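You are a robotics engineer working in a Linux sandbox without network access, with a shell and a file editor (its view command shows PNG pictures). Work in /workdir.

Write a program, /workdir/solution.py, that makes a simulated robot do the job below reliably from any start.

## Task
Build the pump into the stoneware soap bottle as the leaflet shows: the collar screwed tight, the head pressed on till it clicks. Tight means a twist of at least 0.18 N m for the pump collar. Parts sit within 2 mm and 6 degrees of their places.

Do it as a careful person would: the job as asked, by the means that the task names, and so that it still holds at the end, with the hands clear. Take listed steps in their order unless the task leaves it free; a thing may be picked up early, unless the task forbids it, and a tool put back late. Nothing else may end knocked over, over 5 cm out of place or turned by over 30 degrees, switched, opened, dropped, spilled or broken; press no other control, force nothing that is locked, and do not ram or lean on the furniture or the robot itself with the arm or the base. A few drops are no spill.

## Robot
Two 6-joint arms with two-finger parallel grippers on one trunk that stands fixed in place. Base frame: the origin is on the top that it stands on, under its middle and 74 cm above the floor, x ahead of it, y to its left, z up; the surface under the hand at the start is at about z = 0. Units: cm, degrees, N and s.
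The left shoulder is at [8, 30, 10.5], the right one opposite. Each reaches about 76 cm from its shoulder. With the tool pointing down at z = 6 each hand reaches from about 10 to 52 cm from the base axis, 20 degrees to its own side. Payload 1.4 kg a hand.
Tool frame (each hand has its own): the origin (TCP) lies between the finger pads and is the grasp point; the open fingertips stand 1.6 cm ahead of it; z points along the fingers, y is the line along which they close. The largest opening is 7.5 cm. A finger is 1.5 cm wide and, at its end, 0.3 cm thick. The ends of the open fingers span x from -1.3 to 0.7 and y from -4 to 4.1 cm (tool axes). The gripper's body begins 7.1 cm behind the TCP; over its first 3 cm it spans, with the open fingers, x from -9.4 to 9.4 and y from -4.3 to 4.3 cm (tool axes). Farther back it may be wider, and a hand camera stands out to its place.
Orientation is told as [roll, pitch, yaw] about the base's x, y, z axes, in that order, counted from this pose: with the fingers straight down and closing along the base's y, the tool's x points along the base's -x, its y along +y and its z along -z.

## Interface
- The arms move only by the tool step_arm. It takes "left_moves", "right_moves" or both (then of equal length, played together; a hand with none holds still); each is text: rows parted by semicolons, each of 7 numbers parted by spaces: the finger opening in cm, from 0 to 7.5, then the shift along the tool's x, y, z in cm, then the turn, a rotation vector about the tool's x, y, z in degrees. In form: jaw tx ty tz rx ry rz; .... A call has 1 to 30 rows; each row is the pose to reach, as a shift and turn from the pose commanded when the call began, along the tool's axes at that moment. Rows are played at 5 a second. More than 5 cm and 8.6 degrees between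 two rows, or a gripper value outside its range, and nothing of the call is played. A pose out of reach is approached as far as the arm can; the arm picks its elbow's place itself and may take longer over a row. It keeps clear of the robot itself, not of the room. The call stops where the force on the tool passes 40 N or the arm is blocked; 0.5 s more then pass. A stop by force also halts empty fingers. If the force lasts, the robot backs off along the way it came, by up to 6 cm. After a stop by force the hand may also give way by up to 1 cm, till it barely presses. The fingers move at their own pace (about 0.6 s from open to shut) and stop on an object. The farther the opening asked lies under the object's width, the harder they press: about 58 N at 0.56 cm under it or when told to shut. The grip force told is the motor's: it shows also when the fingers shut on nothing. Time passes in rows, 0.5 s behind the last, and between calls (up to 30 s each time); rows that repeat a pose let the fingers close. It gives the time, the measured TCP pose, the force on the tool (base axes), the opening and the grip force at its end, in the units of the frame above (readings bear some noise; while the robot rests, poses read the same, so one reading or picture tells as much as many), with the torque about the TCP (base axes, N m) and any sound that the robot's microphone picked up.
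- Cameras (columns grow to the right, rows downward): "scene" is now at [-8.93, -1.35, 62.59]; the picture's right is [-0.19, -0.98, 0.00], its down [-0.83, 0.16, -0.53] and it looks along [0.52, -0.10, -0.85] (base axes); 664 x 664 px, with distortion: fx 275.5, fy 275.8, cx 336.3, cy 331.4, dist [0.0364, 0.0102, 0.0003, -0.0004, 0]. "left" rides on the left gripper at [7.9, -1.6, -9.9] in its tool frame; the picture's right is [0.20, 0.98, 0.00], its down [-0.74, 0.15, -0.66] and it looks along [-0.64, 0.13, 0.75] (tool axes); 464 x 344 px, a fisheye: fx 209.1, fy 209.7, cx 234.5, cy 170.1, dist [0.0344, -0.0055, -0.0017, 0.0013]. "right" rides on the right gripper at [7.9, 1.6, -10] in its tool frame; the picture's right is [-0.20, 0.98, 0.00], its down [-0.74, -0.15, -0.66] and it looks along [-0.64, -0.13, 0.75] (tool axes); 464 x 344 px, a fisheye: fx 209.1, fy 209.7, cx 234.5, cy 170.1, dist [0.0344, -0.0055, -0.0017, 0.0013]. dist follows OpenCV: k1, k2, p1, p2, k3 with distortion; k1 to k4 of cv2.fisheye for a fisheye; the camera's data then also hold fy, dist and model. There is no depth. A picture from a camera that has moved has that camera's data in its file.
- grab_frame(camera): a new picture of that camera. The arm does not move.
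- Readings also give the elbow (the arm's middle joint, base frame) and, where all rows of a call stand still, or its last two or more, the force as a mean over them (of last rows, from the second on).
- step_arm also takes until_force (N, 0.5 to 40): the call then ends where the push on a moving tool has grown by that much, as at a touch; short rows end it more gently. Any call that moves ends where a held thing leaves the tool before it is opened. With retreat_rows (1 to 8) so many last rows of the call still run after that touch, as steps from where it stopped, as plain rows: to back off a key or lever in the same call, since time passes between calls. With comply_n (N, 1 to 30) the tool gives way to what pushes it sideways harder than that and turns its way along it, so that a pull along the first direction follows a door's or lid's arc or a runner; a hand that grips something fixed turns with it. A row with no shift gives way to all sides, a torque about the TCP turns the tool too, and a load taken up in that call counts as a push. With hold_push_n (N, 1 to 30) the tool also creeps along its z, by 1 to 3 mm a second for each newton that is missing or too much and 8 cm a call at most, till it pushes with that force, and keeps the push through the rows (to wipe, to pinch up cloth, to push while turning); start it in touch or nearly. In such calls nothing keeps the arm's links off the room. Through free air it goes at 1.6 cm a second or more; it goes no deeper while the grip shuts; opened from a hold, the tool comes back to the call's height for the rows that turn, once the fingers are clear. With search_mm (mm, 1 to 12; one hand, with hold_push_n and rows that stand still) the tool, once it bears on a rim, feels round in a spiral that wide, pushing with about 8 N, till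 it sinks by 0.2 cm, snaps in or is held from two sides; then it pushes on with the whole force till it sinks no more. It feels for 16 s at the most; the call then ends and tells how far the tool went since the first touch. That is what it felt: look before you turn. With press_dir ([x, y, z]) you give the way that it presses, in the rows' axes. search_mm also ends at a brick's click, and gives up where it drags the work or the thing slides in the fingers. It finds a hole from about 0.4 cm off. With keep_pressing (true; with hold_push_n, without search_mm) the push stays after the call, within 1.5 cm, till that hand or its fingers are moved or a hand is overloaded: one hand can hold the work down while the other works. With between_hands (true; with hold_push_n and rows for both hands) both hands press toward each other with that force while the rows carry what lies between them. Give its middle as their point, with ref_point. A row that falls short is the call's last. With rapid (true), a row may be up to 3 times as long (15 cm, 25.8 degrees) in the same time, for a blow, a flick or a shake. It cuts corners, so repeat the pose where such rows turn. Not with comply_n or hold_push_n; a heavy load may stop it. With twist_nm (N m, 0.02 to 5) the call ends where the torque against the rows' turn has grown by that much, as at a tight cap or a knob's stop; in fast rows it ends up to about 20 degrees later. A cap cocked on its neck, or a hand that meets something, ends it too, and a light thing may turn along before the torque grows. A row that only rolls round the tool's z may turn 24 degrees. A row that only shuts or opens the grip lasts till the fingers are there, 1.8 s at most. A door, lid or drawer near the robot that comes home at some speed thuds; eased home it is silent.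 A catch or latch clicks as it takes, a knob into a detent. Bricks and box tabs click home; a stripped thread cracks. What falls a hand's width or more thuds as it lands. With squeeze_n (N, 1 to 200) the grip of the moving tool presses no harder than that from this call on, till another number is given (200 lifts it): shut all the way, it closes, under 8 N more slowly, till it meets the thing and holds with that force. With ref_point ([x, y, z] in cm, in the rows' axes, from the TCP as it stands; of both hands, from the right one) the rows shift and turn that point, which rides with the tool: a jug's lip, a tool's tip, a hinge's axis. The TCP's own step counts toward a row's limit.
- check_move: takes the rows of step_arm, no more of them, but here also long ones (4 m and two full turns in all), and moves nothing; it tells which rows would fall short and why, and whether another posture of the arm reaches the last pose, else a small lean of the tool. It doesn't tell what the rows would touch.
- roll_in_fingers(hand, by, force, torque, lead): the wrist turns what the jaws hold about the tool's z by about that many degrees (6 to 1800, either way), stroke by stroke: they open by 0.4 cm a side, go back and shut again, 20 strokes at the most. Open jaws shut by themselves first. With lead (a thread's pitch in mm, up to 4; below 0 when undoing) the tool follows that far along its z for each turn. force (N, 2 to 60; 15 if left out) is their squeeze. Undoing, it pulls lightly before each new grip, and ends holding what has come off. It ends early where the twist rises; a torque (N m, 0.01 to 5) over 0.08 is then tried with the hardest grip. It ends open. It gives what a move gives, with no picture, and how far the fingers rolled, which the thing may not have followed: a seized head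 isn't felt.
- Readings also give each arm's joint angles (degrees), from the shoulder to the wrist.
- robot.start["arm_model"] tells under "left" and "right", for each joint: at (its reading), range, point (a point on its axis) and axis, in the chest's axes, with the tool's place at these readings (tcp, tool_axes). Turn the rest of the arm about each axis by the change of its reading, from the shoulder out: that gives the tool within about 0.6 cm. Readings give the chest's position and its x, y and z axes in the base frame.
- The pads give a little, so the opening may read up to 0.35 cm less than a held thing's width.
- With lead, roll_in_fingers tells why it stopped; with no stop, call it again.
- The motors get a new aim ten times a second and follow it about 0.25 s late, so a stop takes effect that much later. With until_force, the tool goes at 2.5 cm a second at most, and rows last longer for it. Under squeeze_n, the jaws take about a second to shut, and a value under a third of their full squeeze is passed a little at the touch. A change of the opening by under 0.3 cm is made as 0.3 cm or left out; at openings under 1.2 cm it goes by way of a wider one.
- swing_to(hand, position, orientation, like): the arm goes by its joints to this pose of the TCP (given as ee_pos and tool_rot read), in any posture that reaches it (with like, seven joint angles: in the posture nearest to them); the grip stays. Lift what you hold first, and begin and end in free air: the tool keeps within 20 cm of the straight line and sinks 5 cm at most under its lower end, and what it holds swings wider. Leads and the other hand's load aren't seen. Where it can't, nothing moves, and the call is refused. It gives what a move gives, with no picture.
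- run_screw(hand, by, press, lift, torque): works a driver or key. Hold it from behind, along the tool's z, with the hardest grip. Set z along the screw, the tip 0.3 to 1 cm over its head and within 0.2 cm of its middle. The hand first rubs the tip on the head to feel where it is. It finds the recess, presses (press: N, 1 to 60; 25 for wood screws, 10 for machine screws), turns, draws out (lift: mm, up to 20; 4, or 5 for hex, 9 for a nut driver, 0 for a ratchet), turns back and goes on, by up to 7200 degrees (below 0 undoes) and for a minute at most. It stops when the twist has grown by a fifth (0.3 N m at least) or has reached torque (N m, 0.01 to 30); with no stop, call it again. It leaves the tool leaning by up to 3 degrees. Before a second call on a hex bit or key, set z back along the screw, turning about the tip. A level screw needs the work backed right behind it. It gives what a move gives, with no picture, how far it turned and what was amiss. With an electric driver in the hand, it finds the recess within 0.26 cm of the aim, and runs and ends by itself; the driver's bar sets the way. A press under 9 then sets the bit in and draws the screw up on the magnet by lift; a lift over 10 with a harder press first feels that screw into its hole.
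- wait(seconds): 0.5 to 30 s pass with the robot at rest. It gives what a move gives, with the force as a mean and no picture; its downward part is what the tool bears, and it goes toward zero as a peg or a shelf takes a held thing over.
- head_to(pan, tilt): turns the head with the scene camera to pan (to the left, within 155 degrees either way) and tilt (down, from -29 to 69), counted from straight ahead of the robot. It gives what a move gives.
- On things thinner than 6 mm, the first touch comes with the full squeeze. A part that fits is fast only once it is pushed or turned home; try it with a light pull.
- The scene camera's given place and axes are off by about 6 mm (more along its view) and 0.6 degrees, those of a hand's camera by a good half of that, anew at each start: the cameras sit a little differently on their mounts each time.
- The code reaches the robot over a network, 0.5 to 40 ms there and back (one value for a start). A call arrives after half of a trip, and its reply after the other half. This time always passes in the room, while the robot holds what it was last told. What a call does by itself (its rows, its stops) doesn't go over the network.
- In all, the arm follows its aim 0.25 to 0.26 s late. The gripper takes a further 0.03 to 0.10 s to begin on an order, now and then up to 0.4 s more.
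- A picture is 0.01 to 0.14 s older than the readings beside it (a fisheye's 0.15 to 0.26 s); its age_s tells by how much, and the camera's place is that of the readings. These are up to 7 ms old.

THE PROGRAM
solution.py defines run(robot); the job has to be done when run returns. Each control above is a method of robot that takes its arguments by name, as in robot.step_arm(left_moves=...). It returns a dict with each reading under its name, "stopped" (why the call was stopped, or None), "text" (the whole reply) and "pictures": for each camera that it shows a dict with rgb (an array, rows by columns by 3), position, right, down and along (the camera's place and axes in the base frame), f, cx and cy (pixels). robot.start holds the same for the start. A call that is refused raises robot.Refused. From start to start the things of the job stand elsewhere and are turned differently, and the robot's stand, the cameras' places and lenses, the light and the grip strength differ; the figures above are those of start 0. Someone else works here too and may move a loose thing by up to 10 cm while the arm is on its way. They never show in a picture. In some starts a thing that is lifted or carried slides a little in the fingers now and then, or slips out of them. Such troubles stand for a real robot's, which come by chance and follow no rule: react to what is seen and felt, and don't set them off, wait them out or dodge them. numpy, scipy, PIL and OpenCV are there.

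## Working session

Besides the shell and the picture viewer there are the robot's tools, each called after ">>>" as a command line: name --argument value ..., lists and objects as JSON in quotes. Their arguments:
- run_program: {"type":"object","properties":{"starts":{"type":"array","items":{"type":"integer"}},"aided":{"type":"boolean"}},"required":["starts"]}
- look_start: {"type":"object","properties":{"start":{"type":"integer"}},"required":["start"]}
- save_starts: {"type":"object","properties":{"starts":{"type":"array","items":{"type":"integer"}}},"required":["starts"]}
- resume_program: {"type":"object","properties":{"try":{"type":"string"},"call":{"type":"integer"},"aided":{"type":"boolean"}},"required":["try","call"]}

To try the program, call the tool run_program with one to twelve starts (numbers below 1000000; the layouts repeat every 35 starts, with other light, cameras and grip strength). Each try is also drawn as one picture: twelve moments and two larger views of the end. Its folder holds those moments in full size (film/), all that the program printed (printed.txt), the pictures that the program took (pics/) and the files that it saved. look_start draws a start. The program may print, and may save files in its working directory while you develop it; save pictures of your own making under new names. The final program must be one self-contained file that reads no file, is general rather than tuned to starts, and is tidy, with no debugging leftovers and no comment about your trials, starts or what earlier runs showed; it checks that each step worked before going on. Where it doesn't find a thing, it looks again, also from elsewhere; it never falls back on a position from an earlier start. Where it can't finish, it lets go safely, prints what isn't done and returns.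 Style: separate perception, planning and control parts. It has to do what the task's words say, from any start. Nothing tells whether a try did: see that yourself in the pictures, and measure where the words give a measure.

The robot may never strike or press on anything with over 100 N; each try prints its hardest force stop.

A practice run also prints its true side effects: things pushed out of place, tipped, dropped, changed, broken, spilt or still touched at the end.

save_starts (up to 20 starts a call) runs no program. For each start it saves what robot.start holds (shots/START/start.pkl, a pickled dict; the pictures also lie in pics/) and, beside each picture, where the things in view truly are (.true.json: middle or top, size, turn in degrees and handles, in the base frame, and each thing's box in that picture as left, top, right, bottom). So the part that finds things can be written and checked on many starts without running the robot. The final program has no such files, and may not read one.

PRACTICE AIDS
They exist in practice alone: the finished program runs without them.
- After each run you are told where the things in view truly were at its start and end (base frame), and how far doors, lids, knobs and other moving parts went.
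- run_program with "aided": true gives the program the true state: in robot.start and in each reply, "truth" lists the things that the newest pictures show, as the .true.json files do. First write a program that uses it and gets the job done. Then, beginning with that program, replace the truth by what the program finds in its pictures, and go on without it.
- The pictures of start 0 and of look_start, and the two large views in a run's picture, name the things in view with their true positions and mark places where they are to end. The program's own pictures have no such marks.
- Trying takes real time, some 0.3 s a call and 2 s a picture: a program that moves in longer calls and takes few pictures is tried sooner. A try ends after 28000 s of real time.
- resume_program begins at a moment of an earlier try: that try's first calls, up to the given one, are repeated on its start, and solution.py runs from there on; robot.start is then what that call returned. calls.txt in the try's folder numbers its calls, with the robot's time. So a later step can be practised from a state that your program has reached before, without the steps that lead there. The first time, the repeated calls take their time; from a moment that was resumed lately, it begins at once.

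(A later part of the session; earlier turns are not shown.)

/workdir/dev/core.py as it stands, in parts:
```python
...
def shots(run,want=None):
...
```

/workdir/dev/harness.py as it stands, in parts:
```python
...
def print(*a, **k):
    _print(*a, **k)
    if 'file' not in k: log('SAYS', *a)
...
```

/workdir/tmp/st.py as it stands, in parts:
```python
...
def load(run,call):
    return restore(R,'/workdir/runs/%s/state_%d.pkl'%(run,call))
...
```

```bash
cd /workdir && cat src/36_finder.py
```

```text
# ======================================================================================
# PERCEPTION 3: finding loose things by their colour and silhouette
# ======================================================================================

# A colour is a mean and a deviation of (blueness, greenness, log brightness), counted from the board's.
WHITE = (-0.21, 0.03, 0.08), (0.06, 0.02, 0.35)
GREY = (-0.16, 0.01, -0.3), (0.09, 0.025, 0.5)
BLUE = (0.85, 0.1, -0.8), (0.3, 0.06, 0.4)
BRASS = (-1.0, 0.24, -0.5), (0.35, 0.08, 0.55)
BLACK = (-0.2, 0, -1.6), (0.3, 0.05, 0.45)
BOARD_COLOURS = [((0, 0, 0), (0.035, 0.012, 0.15)), ((0.02, 0, -0.4), (0.06, 0.025, 0.35))]
TABLE_COLOURS = [((0, 0, 0), (0.055, 0.015, 0.13)), ((-0.14, 0.03, -0.4), (0.12, 0.03, 0.3))]
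TABLE_TONE = np.array([-0.54, 0.08, 0])
BRINK_COLOUR = (-0.2, 0.03, -0.2), (0.2, 0.03, 0.4)

# tilts: how the thing may lie; discs: its dark holes and even faces, as (height, radius, facing up or down, is a hole)
Looks = namedtuple("Looks", "colour cell tilts discs", defaults=[()])
LOOKS = {BOTTLE: Looks(WHITE, 0.45, [0]), BARREL: Looks(WHITE, 0.2, [87, 180]),
         COLLAR: Looks(BRASS, 0.18, [0, 25, 90, 180], [(2.93, 0.56, 1, True), (0, 1.5, -1, True)]),
         HEAD: Looks(BRASS, 0.16, [0, 35, 75, 180], [(0, 0.5, -1, True), (2.2, 1.05, 1, False)]),
         PISTON: Looks(BLUE, 0.13, [0, 94, 180]), GASKET: Looks(BLACK, 0.1, [0, 25]),
         BALL: Looks(GREY, 0.1, [0]), SPRING: Looks(GREY, 0.13, [0, 90])}


def tone(rgb):
    red, green, blue = np.moveaxis(np.log(rgb + 8), -1, 0)
    return np.stack([blue - red, green - (red + blue) / 2, (red + green + blue) / 3], -1)


def likelihood(tones, colour):
    mean, deviation = np.array(colour)
    return (1 + (((tones - mean) / deviation) ** 2).sum(-1) / 8) ** -5.5 / deviation.prod()


def skin(kind, spacing):
    """Points just under a thing's surface, about so far apart."""
    axes = [np.arange(low, high, spacing / 2.5) for low, high in zip(kind.shell.min(0) - 0.1, kind.shell.max(0) + 0.1)]
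    points = np.stack(np.meshgrid(*axes), -1).reshape(-1, 3)
    depth = -Thing(kind, np.eye(4)).distance(points)
    points = points[(depth > 0.2 * spacing) & (depth < 0.62 * spacing)]
    return points[np.unique((points / spacing).round(), axis=0, return_index=True)[1]].astype(np.float32)


class Window:
    """A small square of a picture, facing its camera, with each cell's evidence for a kind of thing."""

    def __init__(self, backdrop, kind, middle):
        picture = backdrop.picture
        self.picture, self.eye, self.cell, self.discs = picture, picture.eye, LOOKS[kind].cell, LOOKS[kind].discs
        self.distance = np.linalg.norm(middle - picture.eye)
        self.axes = rot_between(UP, middle - picture.eye)
        self.half = int((1.3 * kind.radius + 1.7) / self.cell)
        steps = np.arange(-self.half, self.half + 1) * self.cell
        points = middle + steps[:, None, None] * self.axes[:, 0] + steps[:, None] * self.axes[:, 1]
        self.evidence = backdrop.evidence(points.reshape(-1, 3), kind)
        self.sharpness = min(1.0, picture.focal[0] / self.distance / 10)
        self.weight = self.sharpness * self.cell ** 2

    def _cells(self, points):
        local = (points - self.eye.astype(np.float32)) @ self.axes.astype(np.float32)
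        cells = local[..., :2] * (self.distance / self.cell / local[..., 2:]) + (self.half + 0.5)
        return np.clip(cells, 0, 2 * self.half).astype(int) @ [2 * self.half + 1, 1]

    def silhouettes(self, points):
        """For each set of points, the cells that they cover."""
        covered = np.zeros((len(points), len(self.evidence)), np.float32)
        covered[np.arange(len(points))[:, None], self._cells(points)] = 1
        return covered

    def _brightness(self, points):
        return tone(self.picture.sample(self.picture.project(points)))[..., 2]

    def scores(self, points, origins, turns):
        """For each way to lie, how well it has its colour in its silhouette and its discs in their places."""
        scores = self.silhouettes(points) @ self.evidence * self.weight
        spokes = CIRCLE[::2] @ turns.transpose(0, 2, 1)
        for height, radius, side, hole in self.discs:
            middles = (origins + height * turns[:, :, 2])[:, None]
            core, inner, rim = (self._brightness(middles + r * spokes) for r in (0.3 * radius, 0.7 * radius, radius + 0.2))
            evidence = self.evidence[self._cells(middles + (radius + 0.2) * hole * spokes)]
            if hole:
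                shown = soft(rim - inner - 0.3, 0.25) * (evidence > 0)
            else:
                even = soft(0.06 - np.abs(inner + np.roll(inner, 6, 1) - core - np.roll(core, 6, 1)), 0.03)
                shown = even * soft(np.abs(rim - inner) - 0.08, 0.08) * soft(0.12 - np.abs(inner - core), 0.05)
            facing = side * (unit(self.eye - middles[:, 0]) * turns[:, :, 2]).sum(1)
            scores += 3 * self.sharpness ** 2 * np.clip(4 * facing - 0.8, 0, 1) * ((shown - 0.35) * (evidence != 0)).mean(1)
        return scores

    def overlap(self, points):
        """How much of one silhouette has the colour, and how much differs, in it and round it."""
        inside = self.silhouettes(points[None])[0]
        size = 2 * int(0.7 / self.cell) + 1
        round_it = cv2.dilate(inside.reshape(2 * self.half + 1, -1), np.ones((size, size))).ravel() - inside
        found, missing = np.maximum(self.evidence, 0), np.maximum(-self.evidence, 0)
        return self.weight * np.array([inside @ found, inside @ missing + round_it @ found, inside.sum()])


def standing_out(tones):
    """How much each cell of a map differs from the median of those round it."""
    levels = np.clip(128 + 80 * (tones - np.median(tones, (0, 1))), 0, 255).astype(np.uint8)
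    return np.linalg.norm(levels.astype(np.float32) - cv2.medianBlur(levels, 21), axis=-1) / 80


def local_median(values, mask, width):
    """The median of the masked values round each cell of a map; where there are none, the median of all."""
    levels = np.linspace(*np.percentile(values[mask], [0.5, 99.5]), 17)
    step = levels[1] - levels[0] + 1e-6
    above = np.clip((values[..., None] - levels) / step + 0.5, 0, 1).astype(np.float32) - 0.5
    votes = cv2.GaussianBlur(above * mask[..., None], (0, 0), width) + 0.03 * above[mask].mean(0)
    crossing = np.clip(votes[..., :-1] / (votes[..., :-1] - votes[..., 1:] + 1e-9), 0, 1)
    return levels[0] + step * crossing.sum(-1)


class Backdrop:
    """The bare board and table as one picture shows them, under its uneven light."""

    LOW, HIGH, SPACING = np.array([-28.0, -38.0]), np.array([24.0, 38.0]), 0.8

    def __init__(self, room, picture, fallback):
        self.room, self.picture = room, picture
        self.points = self.grid(room, self.SPACING, 0)
        self.tones = tone(picture.sample(picture.project(self.points)))
        self.usual = [np.median(self.tones[mask], 0) if mask.sum() > 100 or fallback is None else fallback.usual[i]
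                      for i, mask in enumerate(self._bare())]
        gain = np.clip(TABLE_TONE[0] / (self.usual[1] - self.usual[0])[0], 0.7, 1.6)
        self.gain, self.lights = np.array([gain, gain, 1]), {}

    @classmethod
    def grid(cls, room, spacing, height):
        """Points so high over the board and the table round it."""
        axes = [np.arange(low, high, spacing) for low, high in zip(cls.LOW, cls.HIGH)]
        points = apply(room.board.pose, np.stack(np.meshgrid(*axes, [0], indexing="ij"), -1)[:, :, 0])
        points[..., 2] = room.floor(points) + height
        return points

    def behind(self, points, skip=None):
        """What lies behind points in the picture: is it board, is it table, is it known at all, and where."""
        room, eye, back = self.room, self.picture.eye, inverse(self.room.board.pose)
        rays = points - eye
        hits = [eye + rays * ((z - eye[2]) / np.minimum(rays[:, 2:], -1e-3)) for z in (BOARD_TOP, 0)]
        top, foot = ((np.abs(apply(back, hit)[:, :2]) - BOARD_HALF).max(1) for hit in hits)
        pixel = np.linalg.norm(rays, axis=1) / self.picture.focal[0]
        hit = np.where(top[:, None] < 0, *hits)
        known = self.picture.sees(points, margin=0.015) & (apply(inverse(room.leaflet), hit)[:, 0] < -pixel)
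        known &= (np.hypot(hit[:, 0], hit[:, 1]) > 7.5) & (hit[:, 0] > 0) & (np.abs(hit[:, 1]) < 48)
        known &= (hit[:, 0] > 11) | (np.abs(hit[:, 1]) < 18.5)
        for thing in room.obstacles() + self.picture.bottles:
            if thing.kind is not skip and not isinstance(thing.carrier, Arm):
                known[known] = ~thing.hides(eye, hit[known], 0.1 + np.median(pixel))
        return top < -0.3 - pixel, np.minimum(top, foot) > 0.15 + pixel, known, apply(back, hit)[:, :2]

    def _bare(self):
        """The cells of the grid that show the board, and those that show the table."""
        *surfaces, known, _ = self.behind(self.points.reshape(-1, 3))
        known &= np.linalg.norm(self.points - self.picture.eye, axis=-1).ravel() < 2.3 * self.picture.eye[2]
        return [(known & surface).reshape(self.points.shape[:2]) for surface in surfaces]

    def light(self, places, width):
        """How board and table differ from their usual tone within about width of these places."""
        if width not in self.lights:
            self.lights[width] = [
                np.stack([local_median(self.tones[..., k] - usual[k], mask, width / self.SPACING) for k in range(3)], -1)
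                if mask.sum() > 100 else 0 * self.tones for mask, usual in zip(self._bare(), self.usual)]
        cells = np.clip((places - self.LOW) / self.SPACING, 0, np.array(self.tones.shape[:2]) - 1).round().astype(int)
        return [light[cells[:, 0], cells[:, 1]] * self.gain for light in self.lights[width]]

    def tones_at(self, points):
        return (tone(self.picture.sample(self.picture.project(points))) - self.usual[0]) * self.gain

    def evidence(self, points, kind):
        """For each point: 1 where the picture has a kind's colour, -1 where it shows bare board or table, else 0."""
        tones, table = self.tones_at(points), (self.usual[1] - self.usual[0]) * self.gain
        on_board, on_table, known, places = self.behind(points, kind)
        lights = self.light(places, 2 + kind.radius * (0.6 if kind is BOTTLE else 0.25))
        bare = sum(there * (likelihood(tones - usual - light, lit) + 0.1 * likelihood(tones - usual, lit)
                            + 0.2 * likelihood(tones - usual - light / 2, shaded))
                   for there, usual, light, (lit, shaded)
                   in zip((~on_table, ~on_board), (0, table), lights, (BOARD_COLOURS, TABLE_COLOURS)))
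        brink = 20 * likelihood(tones, BRINK_COLOUR) * ~(on_board | on_table)
        light = np.where(on_table[:, None], lights[1], lights[0])
        own = (likelihood(tones, LOOKS[kind].colour) + likelihood(tones - light, LOOKS[kind].colour)) / 2
        against = 0.5 if kind is SPRING else 1
        return (known * (own / against - bare * against - 0.15) / (own / against + bare + brink + 0.5)).astype(np.float32)


Match = namedtuple("Match", "score fit pose")


def repeats(kind, turns):
    """For each way to lie, how many of those before it are much the same."""
    alike = turns[:, :, 2] @ turns[:, :, 2].T
    if kind is HEAD:
        alike = np.minimum(alike, turns[:, :, 0] @ turns[:, :, 0].T)
    return np.tril((np.abs(alike) if kind is SPRING else alike) > 0.93, -1).sum(1)


class Finder:
    """Finds out where the loose things are and how they lie."""

    def __init__(self, eyes):
        self.eyes, self.room = eyes, eyes.room
        self.skins = {kind: skin(kind, looks.cell * 1.15) for kind, looks in LOOKS.items()}
        self.latest = {}
        self.letdowns = []  # places where the thing now wanted was not got
        self.random = np.random.default_rng(0)

    def backdrop(self, picture):
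        if picture.backdrop is None:
            fallback = self.latest.get(picture.camera, self.latest.get("scene"))
            picture.backdrop = self.latest[picture.camera] = Backdrop(self.room, picture, fallback)
        return picture.backdrop

    def find_leaflet(self, picture):
        """The line where the leaflet stands on the table, behind the board."""
        x, y = np.meshgrid(np.arange(15.5, 30, 0.15), np.arange(-16, 16.1, 1.0))
        points = apply(self.room.board.pose, np.stack([x, y, 0 * x], -1))
        tones = self.backdrop(picture).tones_at(points)
        paper = np.sign(likelihood(tones, GREY) - likelihood(tones - TABLE_TONE, TABLE_COLOURS[0])) * picture.sees(points)
        lines = [(foot, turn, x - foot + y * np.tan(turn * RAD))
                 for foot in np.arange(16.5, 27, 0.15) for turn in np.arange(-12, 12.1, 1.0)]
        foot, turn, _ = max(lines, key=lambda line: (paper * np.sign(line[2]) * (np.abs(line[2]) < 1.2)).sum())
        self.room.leaflet = self.room.board.pose @ pose([foot - 0.4, 0, 0], rot_z(turn) @ rot_y(20))

    def _resting(self, kind, turns, places):
        """A thing so turned, with its centre over these places, lowered on to what is under it:
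        its skins, its origins, and by how far its weight misses its support."""
        centre = self.skins[kind].mean(0)
        points = (self.skins[kind] - centre) @ turns.transpose(0, 2, 1).astype(np.float32)
        points[..., :2] += places[:, None].astype(np.float32)
        gaps = points[..., 2] - self.room.floor(points).astype(np.float32)
        lift = 0.25 * LOOKS[kind].cell - gaps.min(1)
        points[..., 2] += lift[:, None]
        ways = CIRCLE[::3, :2].astype(np.float32)
        props = (points - points.mean(1, keepdims=True))[..., :2] @ ways.T - 5 * np.maximum(gaps + lift[:, None] - 0.15, 0)[..., None]
        return points, np.column_stack([places, lift]) - turns @ centre, np.maximum(-props.max(1).min(1), 0)

    def matches(self, kind, place, pictures):
        """The ways in which a thing could lie near a place, by how well they fill its colour in the pictures."""
        middle = np.r_[place[:2], self.room.floor(place) + (5 if kind is BOTTLE else 1)]
        windows = [Window(self.backdrop(picture), kind, middle) for picture in pictures]
        tilts, seeds = LOOKS[kind].tilts, []
        for tilt, yaw, spin in itertools.product(tilts, range(0, 360, 30), (90, 270)):
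            lying = 0 < tilt < 180
            if kind is HEAD and (lying or spin == 90) or spin == 90 and (lying or yaw < 60):
                seeds.append((0, rot_z(yaw) @ rot_y(tilt) @ rot_z(spin), middle[:2]))
        for scatter, keep in ((1, 36), (0.8, 24), (0.7, 16), (0.6, 12), (0.5, 9), (0.35, 7), (0.25, 5), (0.15, 5), (0.1, 5)):
            noise = self.random.normal(size=(len(seeds), max(16, 150 // len(seeds)), 5)) * scatter
            noise *= self.random.uniform(size=noise.shape) < 0.7
            noise[:, 0] = 0
            twists = noise[..., :3].reshape(-1, 3) * [1, 1, 1.3] * (len(tilts) > 1) * min(14, 35 / kind.radius)
            turns = Rotation.from_rotvec(twists, degrees=True).as_matrix() @ np.repeat([s[1] for s in seeds], noise.shape[1], 0)
            places = np.repeat([s[2] for s in seeds], noise.shape[1], 0) + noise[..., 3:].reshape(-1, 2) * (0.5 + kind.radius / 8)
            points, origins, toppling = self._resting(kind, turns, places)
            scores = sum(window.scores(points, origins, turns) for window in windows)
            unlikely = 0.25 * np.tanh(2 * toppling) + (kind is GASKET) * (turns[:, 2, 2] < 0.75)
            scores = (scores - np.abs(scores) * unlikely).reshape(noise.shape[:2])
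            best = scores.argmax(1) + np.arange(len(seeds)) * noise.shape[1]
            best = best[np.argsort(-scores.max(1))]
            best = best[np.argsort(repeats(kind, turns[best]), kind="stable")][:keep]
            seeds = [(scores.flat[i], turns[i], places[i]) for i in best]
        return [Match(scores.flat[i], self._fit(windows, points[i]), pose(origins[i], turns[i])) for i in best]

    @staticmethod
    def _fit(windows, points):
        found, wrong, whole = sum(window.overlap(points) for window in windows)
        return found / (found + wrong + 0.15 * whole)

    def _credit(self, points):
        """Less than 1 near places that have been a letdown."""
        return 0.75 ** sum(np.linalg.norm((points - place)[..., :2], axis=-1) < 1.8 for place in self.letdowns)

    def _places(self, kind, pictures, near):
        """The likeliest places for a thing, anywhere or near one point, each with the pictures that show it best."""
        spacing = 0.8 if kind is BOTTLE else 0.35
        points = Backdrop.grid(self.room, spacing, {BOTTLE: 4.5, GASKET: 0.2}.get(kind, 0.8))
        total, weights = np.zeros((2, *points.shape[:2]))
        shares = []
        for picture in pictures:
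            evidence = self.backdrop(picture).evidence(points.reshape(-1, 3), kind).reshape(total.shape)
            sharp = picture.focal[0] * picture.eye[2] / ((points - picture.eye) ** 2).sum(-1)
            total += evidence * sharp
            weights += np.abs(evidence) * sharp
            shares.append(cv2.blur(np.abs(evidence) * sharp, (7, 7)))
        mean = np.maximum(total / (weights + 1.5), 0).astype(np.float32)
        mean = cv2.GaussianBlur(mean, (0, 0), min(kind.radius / 2.2, 2.2 if kind is BOTTLE else 1.5) / spacing)
        mean *= self._credit(points) if near is None else np.linalg.norm((points - near)[..., :2], axis=-1) < kind.radius + 0.8
        for _ in range(3 if near is None else 1):
            peak = np.unravel_index(mean.argmax(), mean.shape)
            if mean[peak] < 0.03:
                return
            best = np.argsort([-share[peak] for share in shares])[:3]
            yield points[peak], [pictures[i] for i in best if shares[i][peak] > 0.5]
            mean[np.linalg.norm((points - points[peak])[..., :2], axis=-1) < max(2, kind.radius)] = 0

    def newcomers(self, kind, picture, earlier):
        """The places where something has turned up since an earlier picture of the same view, the plainest first."""
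        points = Backdrop.grid(self.room, 0.2, 0.4)
        now, before = (tone(each.sample(picture.project(points))).astype(np.float32) for each in (picture, earlier))
        known = self.backdrop(picture).behind(points.reshape(-1, 3), kind)[2].reshape(points.shape[:2]) & earlier.sees(points)
        signs = np.minimum(standing_out(now), standing_out(now - before))
        signs = cv2.GaussianBlur(np.clip(signs - 0.06, 0, 0.3) * known, (0, 0), 2.5) * self._credit(points) ** 3
        for _ in range(4):
            peak = np.unravel_index(signs.argmax(), signs.shape)
            note("newcomer", kind.name, points[peak], signs[peak])
            if signs[peak] > 0.025:
                yield points[peak]
            signs[np.linalg.norm((points - points[peak])[..., :2], axis=-1) < 3.5] = 0

    def find(self, kind, pictures, least=0.33, near=None):
        """Looks for a thing in these pictures; tells whether a match at least so good was found."""
        best = Match(0, 0, None)
        rival = {COLLAR: HEAD, HEAD: COLLAR}.get(kind)
        for place, views in self._places(kind, pictures, near):
            match = self.matches(kind, place, views)[0] if views else best
            match = match._replace(fit=match.fit * (self._credit(place) if near is None else 1))
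            if match.fit > max(least, best.fit):
                if rival is None or rival.name in self.room.things or self.matches(rival, place, views)[0].score < match.score:
                    best = match
            if best.fit > 0.6:
                break
        note("found", kind.name, best)
        if best.pose is not None:
            self.room.things.setdefault(kind.name, Thing(kind, best.pose)).pose = best.pose
        return best.pose is not None

    def _skin(self, thing):
        return apply(thing.pose, self.skins[thing.kind]).astype(np.float32)

    def fill(self, thing, pictures):
        """How much of a thing's silhouette has its colour, and how much of it was seen at all."""
        points = self._skin(thing)
        windows = [Window(self.backdrop(picture), thing.kind, points.mean(0)) for picture in pictures]
        evidence = np.concatenate([window.evidence[window.silhouettes(points[None])[0] > 0] for window in windows])
        return np.maximum(evidence, 0).sum() / (np.abs(evidence).sum() + 1), np.abs(evidence).mean()

    @staticmethod
    def _glitters(ball, picture):
        """Whether the ball's place has the speckled grey of mirroring steel."""
        tones = tone(picture.sample(picture.project(facing_grid(picture, ball.position, [1, 0.1, 0], 6))))
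        speckle = np.abs(tones[..., 2] - cv2.GaussianBlur(tones[..., 2], (0, 0), 2.5))
        return np.median(speckle) > 0.04 and np.percentile(tones[..., 0], 15) > -0.22

    def is_there(self, thing, picture):
        fill, seen = self.fill(thing, [picture])
        note("fill", thing.kind.name, fill, seen)
        return fill > 0.4 or seen < 0.25 or (self._glitters(thing, picture) if thing.kind is BALL else thing.support > 0.6)

    def _hover(self, kind, at):
        """How far a thing would be over the board or the table."""
        shell = apply(at, kind.shell)
        return (shell[:, 2] - self.room.floor(shell)).min()

    def is_perched(self, thing):
        return self._hover(thing.kind, thing.pose) > 0.6

    def _ground(self, thing):
        """Has a thing rest on what is under it, squarely if it nearly does; sets its covariance for a fit."""
        kind, middle = thing.kind, apply(thing.pose, thing.kind.middle)
        lying = kind in (SPRING, COLLAR) and abs(thing.axis[2]) < 0.7
        axis = thing.axis * ([1, 1, 0] if lying else UP)
        square = turned(thing.pose, rot_between(thing.axis, axis), middle)
        square = shifted(square, -UP * self._hover(kind, square))
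        foot = apply(square, kind.shell)
        foot = foot[foot[:, 2] < foot[:, 2].min() + 0.05]
        if (angle_between(thing.axis, axis) < (25 if kind in (SPRING, PISTON) else 7)
                and np.mean(foot[:, 2] - self.room.floor(foot) < 0.06) > 0.6):
            thing.pose, doubt = square, spread([0.15, 0.15, 0.03], [0.7, 0.7, 5])
        else:
            thing.pose = shifted(thing.pose, -UP * self._hover(kind, thing.pose))
            doubt = spread([0.15, 0.15, 0.08], min(6, 14 / kind.radius))
        lever = np.hstack([np.eye(6, 3), twists_about(np.eye(3), middle[None], thing.position)])
        thing.cov = lever @ doubt @ lever.T

    def _outlined(self, thing, at, pictures):
        """A copy of a thing, fitted to its edges from this pose; and from some beside it, if it lies at a slant."""
        trials, middle = [], apply(at, thing.kind.middle)
        for way in (0 * UP, *CIRCLE[::6]):
            trial, views = Thing(thing.kind, turned(at, rot(8 * way), middle)), [copy.copy(picture) for picture in pictures]
            for reaches in ((5, 3, 2), (3, 2))[:2 * (thing.kind is not BALL)]:
                self._ground(trial)
                fit([trial], views, reaches, self.room.obstacles([thing]))
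            trials.append(trial)
            if not is_outlined(thing.kind) or abs(trial.axis[2]) > 0.999 or trial.support > 0.7:
                break
        return max(trials, key=lambda trial: trial.support)

    def confirm(self, thing, pictures):
        """Finds out from close pictures how exactly a thing lies. Tells whether that is beyond
        doubt; None if the thing is not there."""
        if self.is_perched(thing):
            thing.cov = spread([0.15, 0.15, 0.04], 1.5)
            return thing.carrier is not None or self.refine(thing, pictures[-1]) or None
        matches = self.matches(thing.kind, self._skin(thing).mean(0), pictures)
        if matches[0].fit < 0.3:
            return None
        tried = []
        for match, repeated in zip(matches, repeats(thing.kind, np.array([match.pose[:3, :3] for match in matches]))):
            if repeated or match.score < 0.8 * matches[0].score:
                continue
            trial = self._outlined(thing, match.pose, pictures)
            tried.append((3 * match.score / matches[0].score + trial.support, trial))
            note("rival", thing.kind.name, match, trial)
        tried.sort(key=lambda pair: -pair[0])
        thing.pose = tried[0][1].pose
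        self._ground(thing)
        standing = abs(thing.axis[2]) > 0.999
        if thing.kind is not BALL:
            self.eyes.measure([thing], pictures, (3, 2, 2))
        clear = len(tried) == 1 or tried[0][0] > tried[1][0] + 0.2 / len(pictures)
        doubtful = thing.kind is BALL or thing.kind in (COLLAR, HEAD) and thing.support < 0.5
        return clear and len(pictures) > int(not standing) + int(doubtful)

    def refine(self, thing, picture):
        """A last look at a thing whose pose is known well; tells whether it is still there."""
        if thing.kind is not BALL:
            thing.cov = thing.cov + spread(0.04, 0.3)
            self.eyes.measure([thing], [picture], (4, 3, 2))
        return self.is_there(thing, picture)

    def is_inside(self, kind, picture):
        """Whether a picture from above shows the ball or the spring in the barrel. The empty throat
        is black; the ball shows grey inside a black ring, which the spring then covers."""
        bottle = self.room.things["bottle"].pose

        def brightness(middle, radius, share=50):
            return np.percentile(picture.sample(picture.project(apply(bottle, middle + radius * CIRCLE))).mean(-1), share)

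        core = brightness(UP * 7.6, 0.25)
        ring = min(brightness(np.array([x, y, 7.6]), radius, 65) for radius in (0.58, 0.63, 0.68)
                   for x, y in itertools.product(np.arange(-0.2, 0.21, 0.05), repeat=2))
        note("inside", kind, ring / core, core / brightness(UP * 11.79, 0.95))
        return core > 0.15 * brightness(UP * 11.79, 0.95) if kind is BALL else ring > core

    def lodged_spring(self, picture):
        """The pose of a spring that leans out of the barrel and so darkens its rim, seen from above; or None."""
        mouth = apply(self.room.things["barrel"].pose, UP * 10.79)
        rim = picture.sample(picture.project(mouth + 0.95 * CIRCLE)).mean(-1)
        dark = (rim < 0.7 * np.median(rim)) & picture.sees(mouth + 0.95 * CIRCLE, 0.03)
        lean = unit(dark @ CIRCLE)
        return pose(mouth - 0.12 * UP - 0.36 * lean, rot_between(UP, UP + 0.87 * lean)) if dark.sum() > 2 else None

    def askew(self, part, upright, mouth, pictures):
        """The pose of a part that has tipped about a mouth from this upright pose, and stuck there; or None.
        A gasket may also hang on the rim, with its foot on the bottle's shoulder."""
        best = None
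        guesses = [turned(upright, rot(way * tilt), mouth) for tilt, way in itertools.product((15, 30, 45), CIRCLE[::3])]
        if part.kind is GASKET:
            guesses += [pose(mouth + 1.1 * way - 0.26 * UP, rot_between(UP, UP + 2 * way)) for way in CIRCLE[::2]]
        for guess in guesses:
            trial = Thing(part.kind, guess, spread(0.25, 7))
            fit([trial], [copy.copy(picture) for picture in pictures], (10, 4, 2), self.room.obstacles([part]))
            if trial.points > 60 and (best is None or trial.support > best.support):
                best = trial
        note("askew", best and best.support)
        return best.pose if best and best.support > 0.55 else None

    def _outlined_bottle(self, picture, doubt, reaches):
        """A copy of the bottle, fitted to its edges in a picture."""
        bottle = self.room.things["bottle"]
        trial = Thing(BOTTLE, pose([*bottle.position[:2], self.room.floor(bottle.position)]), spread([doubt, doubt, 0.01], 0.1))
        fit([trial], [copy.copy(picture)], reaches, self.room.obstacles([bottle]))
        trial.support *= trial.points > 25
        return trial

    def find_bottle(self, picture, least=0.4):
        """Looks for the bottle all over a picture; tells whether that much of its outline was found."""
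        if not self.find(BOTTLE, [picture]):
            return False
        trial = self._outlined_bottle(picture, 0.7, (8, 3, 2))
        self.room.things["bottle"].pose = trial.pose
        return trial.support > least

    def bottle_has_moved(self):
        """Looks at the bottle with the scene camera, and follows it if someone has moved it."""
        bottle, picture = self.room.things["bottle"], self.eyes.look("scene")
        before, support = bottle.pose, self._outlined_bottle(picture, 0.15, (2, 2)).support
        if (support < 0.6 and self.find_bottle(picture, max(0.55, support + 0.15))
                and np.linalg.norm(bottle.position - before[:3, 3]) > 1.3):
            return True
        bottle.pose = before
        return False
```

```bash
cd /workdir && cat dev/g.sh dev/r.sh dev/sum.sh; ls runs | tail -12; ls runs/041*147* | head -30
```

```text
#!/bin/sh
# g.sh run pattern width count
grep "$2" /workdir/runs/$1/log.txt | grep -v "None \['stops so far: [0-9]*'\]" | sed 's/  */ /g; s/\[ /[/g; s/(call [0-9]*) //' | cut -c1-${3:-170} | head -${4:-25}
#!/bin/sh
# r.sh run from to [width]
awk -F'[[ ]' -v a=$2 -v b=$3 '$2>=a && $2<=b' /workdir/runs/$1/log.txt | grep -v "None \['stops so far: [0-9]*'\]\|found bottle NONE" | sed 's/  */ /g; s/\[ /[/g; s/(call [0-9]*) //; s/ bottle \[.*//' | cut -c1-${4:-200}
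#!/bin/sh
# one line a run: dips by part, sayings, real time
for d in /workdir/runs/$1*; do
  printf "%s dips" ${d##*_}; for p in spring piston collar head; do printf " %s" $(grep -c "dipped $p" $d/log.txt); done
  printf " gates %s twist %s " $(grep -c "] gate" $d/log.txt) $(grep "tighten turn" $d/log.txt | tail -1 | sed 's/.*twist \([^ ]*\) holder \([^ ]*\).*/\1\/\2/')
  grep "END TRUE \(gasket\|ball\|spring\|collar\|head\)" $d/log.txt | sed 's/.*origin \[ *[^ ]* *[^ ]* *\([^] ]*\) *\].*/\1/' | tr '\n' ' '
  grep -c "snap" $d/log.txt | tr '\n' ' '; tail -1 $d/log.txt | sed 's/.*real/real/; s/ cpu.*//'
done
039_start7
040_start1
040_start12
040_start20
041_start108
041_start123
041_start135
041_start141
041_start146
041_start147
041_start152
041_start157
calls.txt
film
film.png
log.txt
pics
printed.txt
shots.pkl
solution.py
state_192.pkl
state_240.pkl
state_316.pkl
state_38.pkl
trace.pkl
```

```bash
cd /workdir && sh dev/r.sh 041_start147 38 192 190 | grep -v "rival\|fill\|newcomer" | tail -75
```

```text
[38 64s] found barrel fit 0.75 at [51.32 -7.88 1.56] t83 err [0.09 -0.16 0.01] T84
[38 64s] found spring fit 0.68 at [17.93 12.36 0.23] t24 err [0.07 0.02 0.14]
[38 64s] CHECKPOINT gasket 38
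[41 71s] measured #0 pics [26] | gasket 0.68/118 t0.4 err [-0.06 0.06 -0.02]
[41 71s] WAY gasket cost 0.2 left 1 lean 15 open 4.22 cpu 14
[45 77s] measured #1 pics [28] | gasket 0.86/109 t0.7 err [-0.12 0.03 -0.06]
[48 81s] before grip gasket pad off [0.03 0.07 0.02] gap 4.26 q [-26. -6. 41. 41. 2. -11.] lag [-0.14 0.19 0.05 0.94 0.06 0.06]
[49 84s] gripped gasket pad off [-0.12 0.06 0.02] gap 2.93 q [-26. -6. 41. 42. 3. -11.] lag [0. 0.19 0.06 0.64 -0. 0.07]
[55 96s] measured #2 pics [30] | bottle 0.82/130 t0.0 err [-0.07 -0.04 0. ]
[58 99s] DROPPED gasket [29.47 18.83 7.91]
[59 101s] SAYS the gasket has slipped out of the fingers
[71 125s] found gasket fit 0.69 at [29.5 18.99 1.75] t23 err [-0.1 0.08 -0.03] T23
[74 131s] measured #3 pics [38] | gasket 0.74/108 t22.2 err [-0.12 0.1 0. ] T23
[77 138s] measured #4 pics [38, 40] | gasket 0.82/228 t22.0 err [-0.07 0.11 -0.02] T23
[77 138s] WAY gasket cost 3.0 left 0 lean 30 open 1.6600000000000001 cpu 25
[81 146s] measured #5 pics [42] | gasket 0.94/77 t22.1 err [-0.04 0.09 -0.02] T23
[87 154s] before grip gasket pad off [-0.1 -0. -0.28] gap 1.63 q [-45. 16. 26. 68. 17. 92.] lag [-0.07 -0.01 0.01 0.02 -0.08 -0. ]
[90 160s] SAYS the fingers did not get hold of the gasket
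[96 169s] measured #6 pics [44] | gasket 0.97/103 t0.2 err [-0.05 0.04 -0.05]
[96 169s] WAY gasket cost 3.4 left 0 lean 15 open 1.6600000000000001 cpu 32
[100 180s] measured #7 pics [46] | gasket 0.97/83 t0.3 err [0.01 0.04 -0.06]
[104 185s] before grip gasket pad off [-0.03 0.16 -0.11] gap 1.71 q [-39. -1. 43. 47. 14. 103.] lag [-0.02 0.02 0.01 -0.01 -0.02 0. ]
[106 188s] NOTE step_arm stopped in row 1 (left hand): the force on the tool passed its limit at 40 N (the readings are from after the stop); the commanded pose is now the measured one ['sto
[106 188s] gripped gasket pad off [0.41 -0.37 0.5 ] gap 0.19 q [-39. -2. 42. 46. 14. 103.] lag [0. 0. 0. 0. 0. 0.]
[107 189s] SAYS the gasket has slipped out of the fingers
[119 210s] found gasket fit 0.71 at [31.12 19.44 1.21] t1 err [-0.04 0.15 -0.06]
[122 216s] measured #8 pics [52] | gasket 0.97/116 t0.2 err [-0.02 0.04 -0.05]
[122 216s] WAY gasket cost 3.0 left 0 lean 15 open 1.6600000000000001 cpu 42
[126 227s] measured #9 pics [54] | gasket 0.96/80 t0.2 err [-0.04 0.04 -0.04]
[131 234s] before grip gasket pad off [-0.03 0.06 -0.18] gap 1.71 q [-39. 3. 39. 49. 14. 95.] lag [-0.05 0. 0.06 -0.04 0.03 0.01]
[134 239s] SAYS the fingers did not get hold of the gasket
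[144 256s] found gasket fit 0.71 at [31.18 19.58 1.27] t3 err [-0.06 0.1 0. ]
[147 264s] measured #10 pics [60] | gasket 0.97/112 t0.3 err [-0.04 0.05 -0.05]
[147 264s] WAY gasket cost 4.8 left 0 lean 23 open 1.1600000000000001 cpu 49
[152 274s] measured #11 pics [62] | gasket 0.95/72 t0.2 err [-0.03 0.05 -0.04]
[154 275s] measured #12 pics [63] | gasket 0.93/73 t0.2 err [-0.04 0.06 -0.04]
[158 281s] before grip gasket pad off [0.01 -0.01 -0.05] gap 1.22 q [-41. 23. 18. 66. 16. 48.] lag [-0.08 0.07 -0.01 0.02 0.02 0. ]
[160 285s] gripped gasket pad off [0.06 -0. -0.01] gap 0.19 q [-41. 23. 18. 66. 16. 48.] lag [-0.08 0.11 0.04 0.03 -0.1 -0. ]
[169 302s] measured #13 pics [66] | bottle 0.67/194 t0.0 err [-0.06 -0.24 -0. ]
[174 308s] measured #14 pics [68, 69] | bottle 0.72/330 t0.1 err [0.01 -0.07 0. ] | gasket 0.26/73 t0.3 err [0.04 -0.01 -0.16]
[178 311s] measured #15 pics [70, 71] | bottle 0.77/348 t0.1 err [0.01 -0.04 0. ] | gasket 0.27/73 t0.2 err [-0.02 0.08 -0.17]
[178 311s] gate gasket off [-0.12 -0.08 -0.2 ] turn [0.07 0.3 0. ] gap 0.19 TRUE gasket origin [-0.1 -0.2 11.66] tilt 1 yaw 176.0
[182 314s] measured #16 pics [72, 73] | bottle 0.79/321 t0.1 err [0.01 -0.05 0. ] | gasket 0.27/73 t0.1 err [0.05 0.01 -0.12]
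[182 314s] gate gasket off [-0.15 -0.04 0.08] turn [0.01 0.12 0. ] gap 0.19 TRUE gasket origin [-0.2 -0.1 10.96] tilt 1 yaw 175.0
[187 318s] measured #17 pics [74, 75] | bottle 0.78/319 t0.1 err [0.03 -0.01 0. ] | gasket 0.27/73 t0.4 err [0.04 0.12 -0.11]
[187 318s] gate gasket off [0.02 -0.07 0.09] turn [-0.13 -0.29 -0. ] gap 0.19 TRUE gasket origin [0. -0.2 10.96] tilt 1 yaw 175.0
[192 323s] measured #18 pics [76, 77] | bottle 0.74/289 t0.1 err [0.04 -0.04 0. ] | gasket 0.75/216 t0.3 err [0.03 -0.08 -0.09]
[192 323s] SEAT gasket [0.14 -0.06 0.35] TRUE gasket origin [0. -0.1 10.46] tilt 0 yaw 175.0
[192 323s] CHECKPOINT barrel 192
```

```bash
cd /workdir && sh dev/r.sh 041_start147 192 330 190 | grep -v "rival\|fill\|newcomer" | head -70
```

```text
[192 323s] measured #18 pics [76, 77] | bottle 0.74/289 t0.1 err [0.04 -0.04 0. ] | gasket 0.75/216 t0.3 err [0.03 -0.08 -0.09]
[192 323s] SEAT gasket [0.14 -0.06 0.35] TRUE gasket origin [0. -0.1 10.46] tilt 0 yaw 175.0
[192 323s] CHECKPOINT barrel 192
[197 331s] measured #19 pics [80] | barrel 0.85/145 t83.4 err [-0.02 -0.22 0. ] T84
[200 338s] measured #20 pics [80, 82] | barrel 0.88/327 t83.3 err [-0.02 -0.21 0.01] T84
[200 338s] WAY barrel cost 0.1 right 0 lean 75 open 4.2 cpu 58
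[205 348s] measured #21 pics [84] | barrel 0.86/153 t83.5 err [-0.01 -0.1 -0.04] T84
[208 352s] before grip barrel pad off [0.01 -0. 0.08] gap 4.22 q [30. 40. -19. 63. -4. 37.] lag [0.08 -0. 0.15 -0.13 -0.79 0.05]
[209 355s] NOTE step_arm None ['heard: thud']
[209 355s] gripped barrel pad off [0. 0.01 0.07] gap 2.81 q [30. 40. -19. 62. -4. 37.] lag [0.04 0.04 0.07 -0.07 -0.7 0.04]
[216 368s] measured #22 pics [86] | bottle 0.80/154 t0.0 err [0.03 0.06 0. ] | gasket 0.13/82 t0.4 err [-6.22 -11.16 10.33]
[222 380s] measured #23 pics [88, 89] | bottle 0.69/227 t0.0 err [0.03 -0.01 -0. ] | gasket 0.10/123 t0.4 err [-6.22 -11.24 10.33] | barrel 0.66/270 t1.6 err [0.02 -0.13 -0.02]
[226 383s] measured #24 pics [90, 91] | bottle 0.67/236 t0.0 err [0.04 -0.02 -0. ] | gasket 0.09/137 t0.4 err [-6.21 -11.25 10.33] | barrel 0.63/264 t0.7 err [0.08 -0.14 -0.03]
[226 383s] gate barrel off [0.01 -0.18 -0.22] turn [-0.68 0.33 0. ] gap 2.81 TRUE barrel origin [0. 0. 12.11] tilt 1 yaw 76.0
[230 387s] measured #25 pics [92, 93] | bottle 0.73/230 t0.0 err [0.05 0. -0. ] | gasket 0.18/105 t0.4 err [-6.17 -11.28 10.32] | barrel 0.49/186 t0.7 err [0.04 -0.08 -0.01]
[230 387s] gate barrel off [-0.02 0.12 0.19] turn [0.59 -0.17 -0. ] gap 2.81 TRUE barrel origin [0. 0.2 5.71] tilt 1 yaw 76.0
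[234 390s] measured #26 pics [94, 95] | bottle 0.70/184 t0.0 err [0.04 0.01 -0. ] | gasket 0.20/71 t0.4 err [-6.22 -11.2 10.31] | barrel 0.56/148 t0.7 err [-0.06 -0.02 -0.1 ]
[234 390s] gate barrel off [-0.09 -0.02 0.01] turn [-0.13 0.71 0. ] gap 2.81 TRUE barrel origin [0. 0. 3.91] tilt 0 yaw 76.0
[240 397s] measured #27 pics [96, 97] | bottle 0.81/166 t0.0 err [0.06 -0.05 -0. ] | barrel 0.61/110 t0.2 err [0.07 -0.1 -0.12]
[240 397s] SEAT barrel [0.03 -0.42 0.14] TRUE barrel origin [0. 0. 0.71] tilt 0 yaw 78.0
[240 397s] CHECKPOINT ball 240
[241 397s] found bottle fit 0.34 at [39.15 -5.6 1. ] t0 err [1.34 -16.06 -0.2 ]
[246 411s] WAY ball cost 0.3 left 0 lean 23 open 2.5 cpu 68
[253 422s] before grip ball pad off [0.07 0. 0.02] gap 2.47 q [-54. 11. 21. 45. 17. -52.] lag [-0.12 0.82 0.11 -0.17 0.22 0.68]
[254 425s] gripped ball pad off [0.12 -0.02 0.03] gap 1.1 q [-54. 11. 21. 45. 17. -51.] lag [-0.15 0.83 0.09 0.01 0.3 0.37]
[258 433s] NOTE step_arm None ['heard: thud']
[258 433s] DROPPED ball [30.53 17.03 12.18]
[259 435s] SAYS the ball has slipped out of the fingers
[269 449s] found ball NONE
[272 454s] found ball fit 0.53 at [30.77 17. 1.79] t0 err [0.23 0.01 -0.01] T6
[278 468s] WAY ball cost 1.0 left 0 lean 30 open 2.5 cpu 79
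[285 482s] before grip ball pad off [-0.04 -0.08 0.04] gap 2.51 q [-33. -8. 47. 27. 15. -30.] lag [0.19 0.57 0.13 -0.93 -0.72 -0.12]
[286 485s] gripped ball pad off [-0.04 -0.12 -0.01] gap 1.1 q [-33. -8. 47. 27. 15. -30.] lag [0.23 0.43 0.15 -0.85 -0.7 -0.12]
[294 503s] measured #28 pics [118] | bottle 0.84/175 t0.0 err [-0. -0.08 -0. ] | barrel 0.59/83 t0.1 err [-0. -0.11 -0.15]
[299 509s] measured #29 pics [120, 121] | bottle 0.91/303 t0.0 err [0.03 -0.04 0. ] | barrel 0.59/161 t0.1 err [0.02 -0.09 -0.11] | ball 0.40/0 t0.2 err [0.09 -0.22 -0.14] T5
[303 512s] measured #30 pics [122, 123] | bottle 0.92/331 t0.0 err [0.03 -0.02 0. ] | barrel 0.63/166 t0.2 err [0.01 -0.08 -0.11] | ball 0.43/0 t0.2 err [0.02 -0.17 -0.11] T5
[303 512s] gate ball off [0.02 0.13 -0.11] turn [0.15 0.08 -0. ] gap 1.1 TRUE ball origin [0. 0.2 13.5] tilt 5 yaw -170.0
[307 515s] measured #31 pics [124, 125] | bottle 0.91/334 t0.0 err [0.02 -0.01 0. ] | barrel 0.60/168 t0.1 err [0.01 -0.03 -0.1 ] | ball 0.41/0 t0.3 err [0.04 -0.16 -0.13] T5
[307 515s] gate ball off [-0.06 -0.22 -0.03] turn [-0.19 0.21 0. ] gap 1.1 TRUE ball origin [-0.1 -0.1 12.6] tilt 5 yaw -170.0
[311 518s] measured #32 pics [126, 127] | bottle 0.93/335 t0.0 err [0.03 -0.02 0. ] | barrel 0.60/165 t0.1 err [0.01 -0.05 -0.11] | ball 0.41/0 t0.4 err [0.05 -0.19 -0.19] T6
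[311 518s] gate ball off [0.04 -0.03 -0.09] turn [0.38 0.01 0. ] gap 1.1 TRUE ball origin [0. 0.1 12.6] tilt 6 yaw -170.0
[316 528s] measured #33 pics [129] | bottle 0.85/119 t0.0 err [-0.01 -0.01 0. ] | barrel 0.73/106 t0.2 err [-0.05 -0.04 -0.15]
[316 528s] inside ball pic 129 [0.38 0.37] TRUE ball origin [-0.1 0. 7.3] tilt 24 yaw -164.0
[316 528s] CHECKPOINT spring 316
[322 543s] measured #34 pics [132] | spring 0.75/68 t0.1 err [-0.15 0.02 0. ]
[322 543s] WAY spring cost 0.3 left 0 lean 23 open 2.75 cpu 91
[327 557s] measured #35 pics [134] | spring 0.58/56 t0.1 err [-0.1 -0.02 -0.02]
```

```bash
cd /workdir && sed -n 186,212p runs/041_start147/calls.txt | cut -c1-150; python3 - <<'E'
import pickle,numpy as np
np.set_printoptions(precision=2,suppress=True,linewidth=200)
S=pickle.load(open('runs/041_start147/shots.pkl','rb'))
for i in range(74,88):
    s=S[i]; t=s['truth']['neck gasket']; print(i,s['camera'],s['call'],t['centre'],t['tilt'],t['call'], s['truth']['stoneware bottle']['centre'])
E
cat tmp/v2.py
```

```text
186 317.9 s grab_frame
187 318.0 s grab_frame
188 320.0 s step_arm
189 321.7 s step_arm
190 322.8 s wait
191 322.8 s grab_frame
192 322.9 s grab_frame
193 323.3 s grab_frame
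194 328.0 s step_arm
195 328.3 s grab_frame
196 330.6 s step_arm
197 330.6 s grab_frame
198 332.1 s grab_frame
199 337.8 s step_arm
200 337.8 s grab_frame
201 340.2 s step_arm
202 340.2 s grab_frame
203 346.9 s step_arm
204 348.3 s step_arm
205 348.3 s grab_frame
206 350.0 s step_arm
207 351.1 s step_arm
208 352.3 s step_arm
209 355.4 s step_arm
210 357.3 s step_arm
211 359.0 s step_arm
212 361.5 s step_arm
74 right 186 [37.9, 10.5, 12.3] 1 186 [37.9, 10.7, 6.4]
75 left 187 [37.9, 10.5, 12.3] 1 187 [37.9, 10.7, 6.4]
76 right 191 [37.9, 10.6, 11.8] 0 191 [37.9, 10.7, 6.4]
77 left 192 [37.9, 10.6, 11.8] 0 192 [37.9, 10.7, 6.4]
78 scene 193 [37.9, 10.6, 11.8] 0 193 [37.9, 10.7, 6.4]
79 scene 195 [37.9, 10.6, 11.8] 0 195 [37.9, 10.7, 6.4]
80 right 197 [37.9, 10.6, 11.8] 0 197 [37.9, 10.7, 6.4]
81 scene 198 [37.9, 10.6, 11.8] 0 198 [37.9, 10.7, 6.4]
82 right 200 [37.9, 10.6, 11.8] 0 200 [37.9, 10.7, 6.4]
83 scene 202 [37.9, 10.6, 11.8] 0 202 [37.9, 10.7, 6.4]
84 right 205 [37.9, 10.6, 11.8] 0 205 [37.9, 10.7, 6.4]
85 scene 213 [44.1, 21.8, 1.4] 0 213 [37.9, 10.7, 6.4]
86 left 216 [44.1, 21.8, 1.4] 0 216 [37.9, 10.7, 6.4]
87 scene 217 [44.1, 21.8, 1.4] 0 217 [37.9, 10.7, 6.4]
import sys,pickle,cv2,numpy as np
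ims=[]
for a in sys.argv[1:]:
    run,ids=a.split(':'); S=pickle.load(open('/workdir/runs/%s/shots.pkl'%run,'rb'))
    for i in ids.split(','):
        im=cv2.imdecode(S[int(i)]['png'],1)
        im=cv2.resize(im[130:210,182:287],None,fx=3.2,fy=3.2,interpolation=cv2.INTER_CUBIC) if im.shape[0]<400 else cv2.resize(im,(336,256))
        cv2.putText(im,'%s %s'%(run[-3:],i),(2,14),0,0.5,(0,0,255),1); ims.append(im)
ims+=[0*ims[0]]*(-len(ims)%4)
cv2.imwrite('/workdir/tmp/v.png',np.vstack([np.hstack(ims[i:i+4]) for i in range(0,len(ims),4)]))
```

```bash
cd /workdir && python3 - <<'E'
import pickle,numpy as np,cv2
S=pickle.load(open('runs/041_start147/shots.pkl','rb'))
ims=[]
for i in (76,77,78,79,81,83,85):
    im=cv2.imdecode(S[i]['png'],1)
    if im.shape[0]>400: im=im[60:360,60:465]
    im=cv2.resize(im,(464,344)); cv2.putText(im,str(i),(2,14),0,0.5,(0,0,255),1); ims.append(im)
ims.append(0*ims[0])
cv2.imwrite('tmp/v.png',np.vstack([np.hstack(ims[:4]),np.hstack(ims[4:])]))
E
```

```text
(no output)
```

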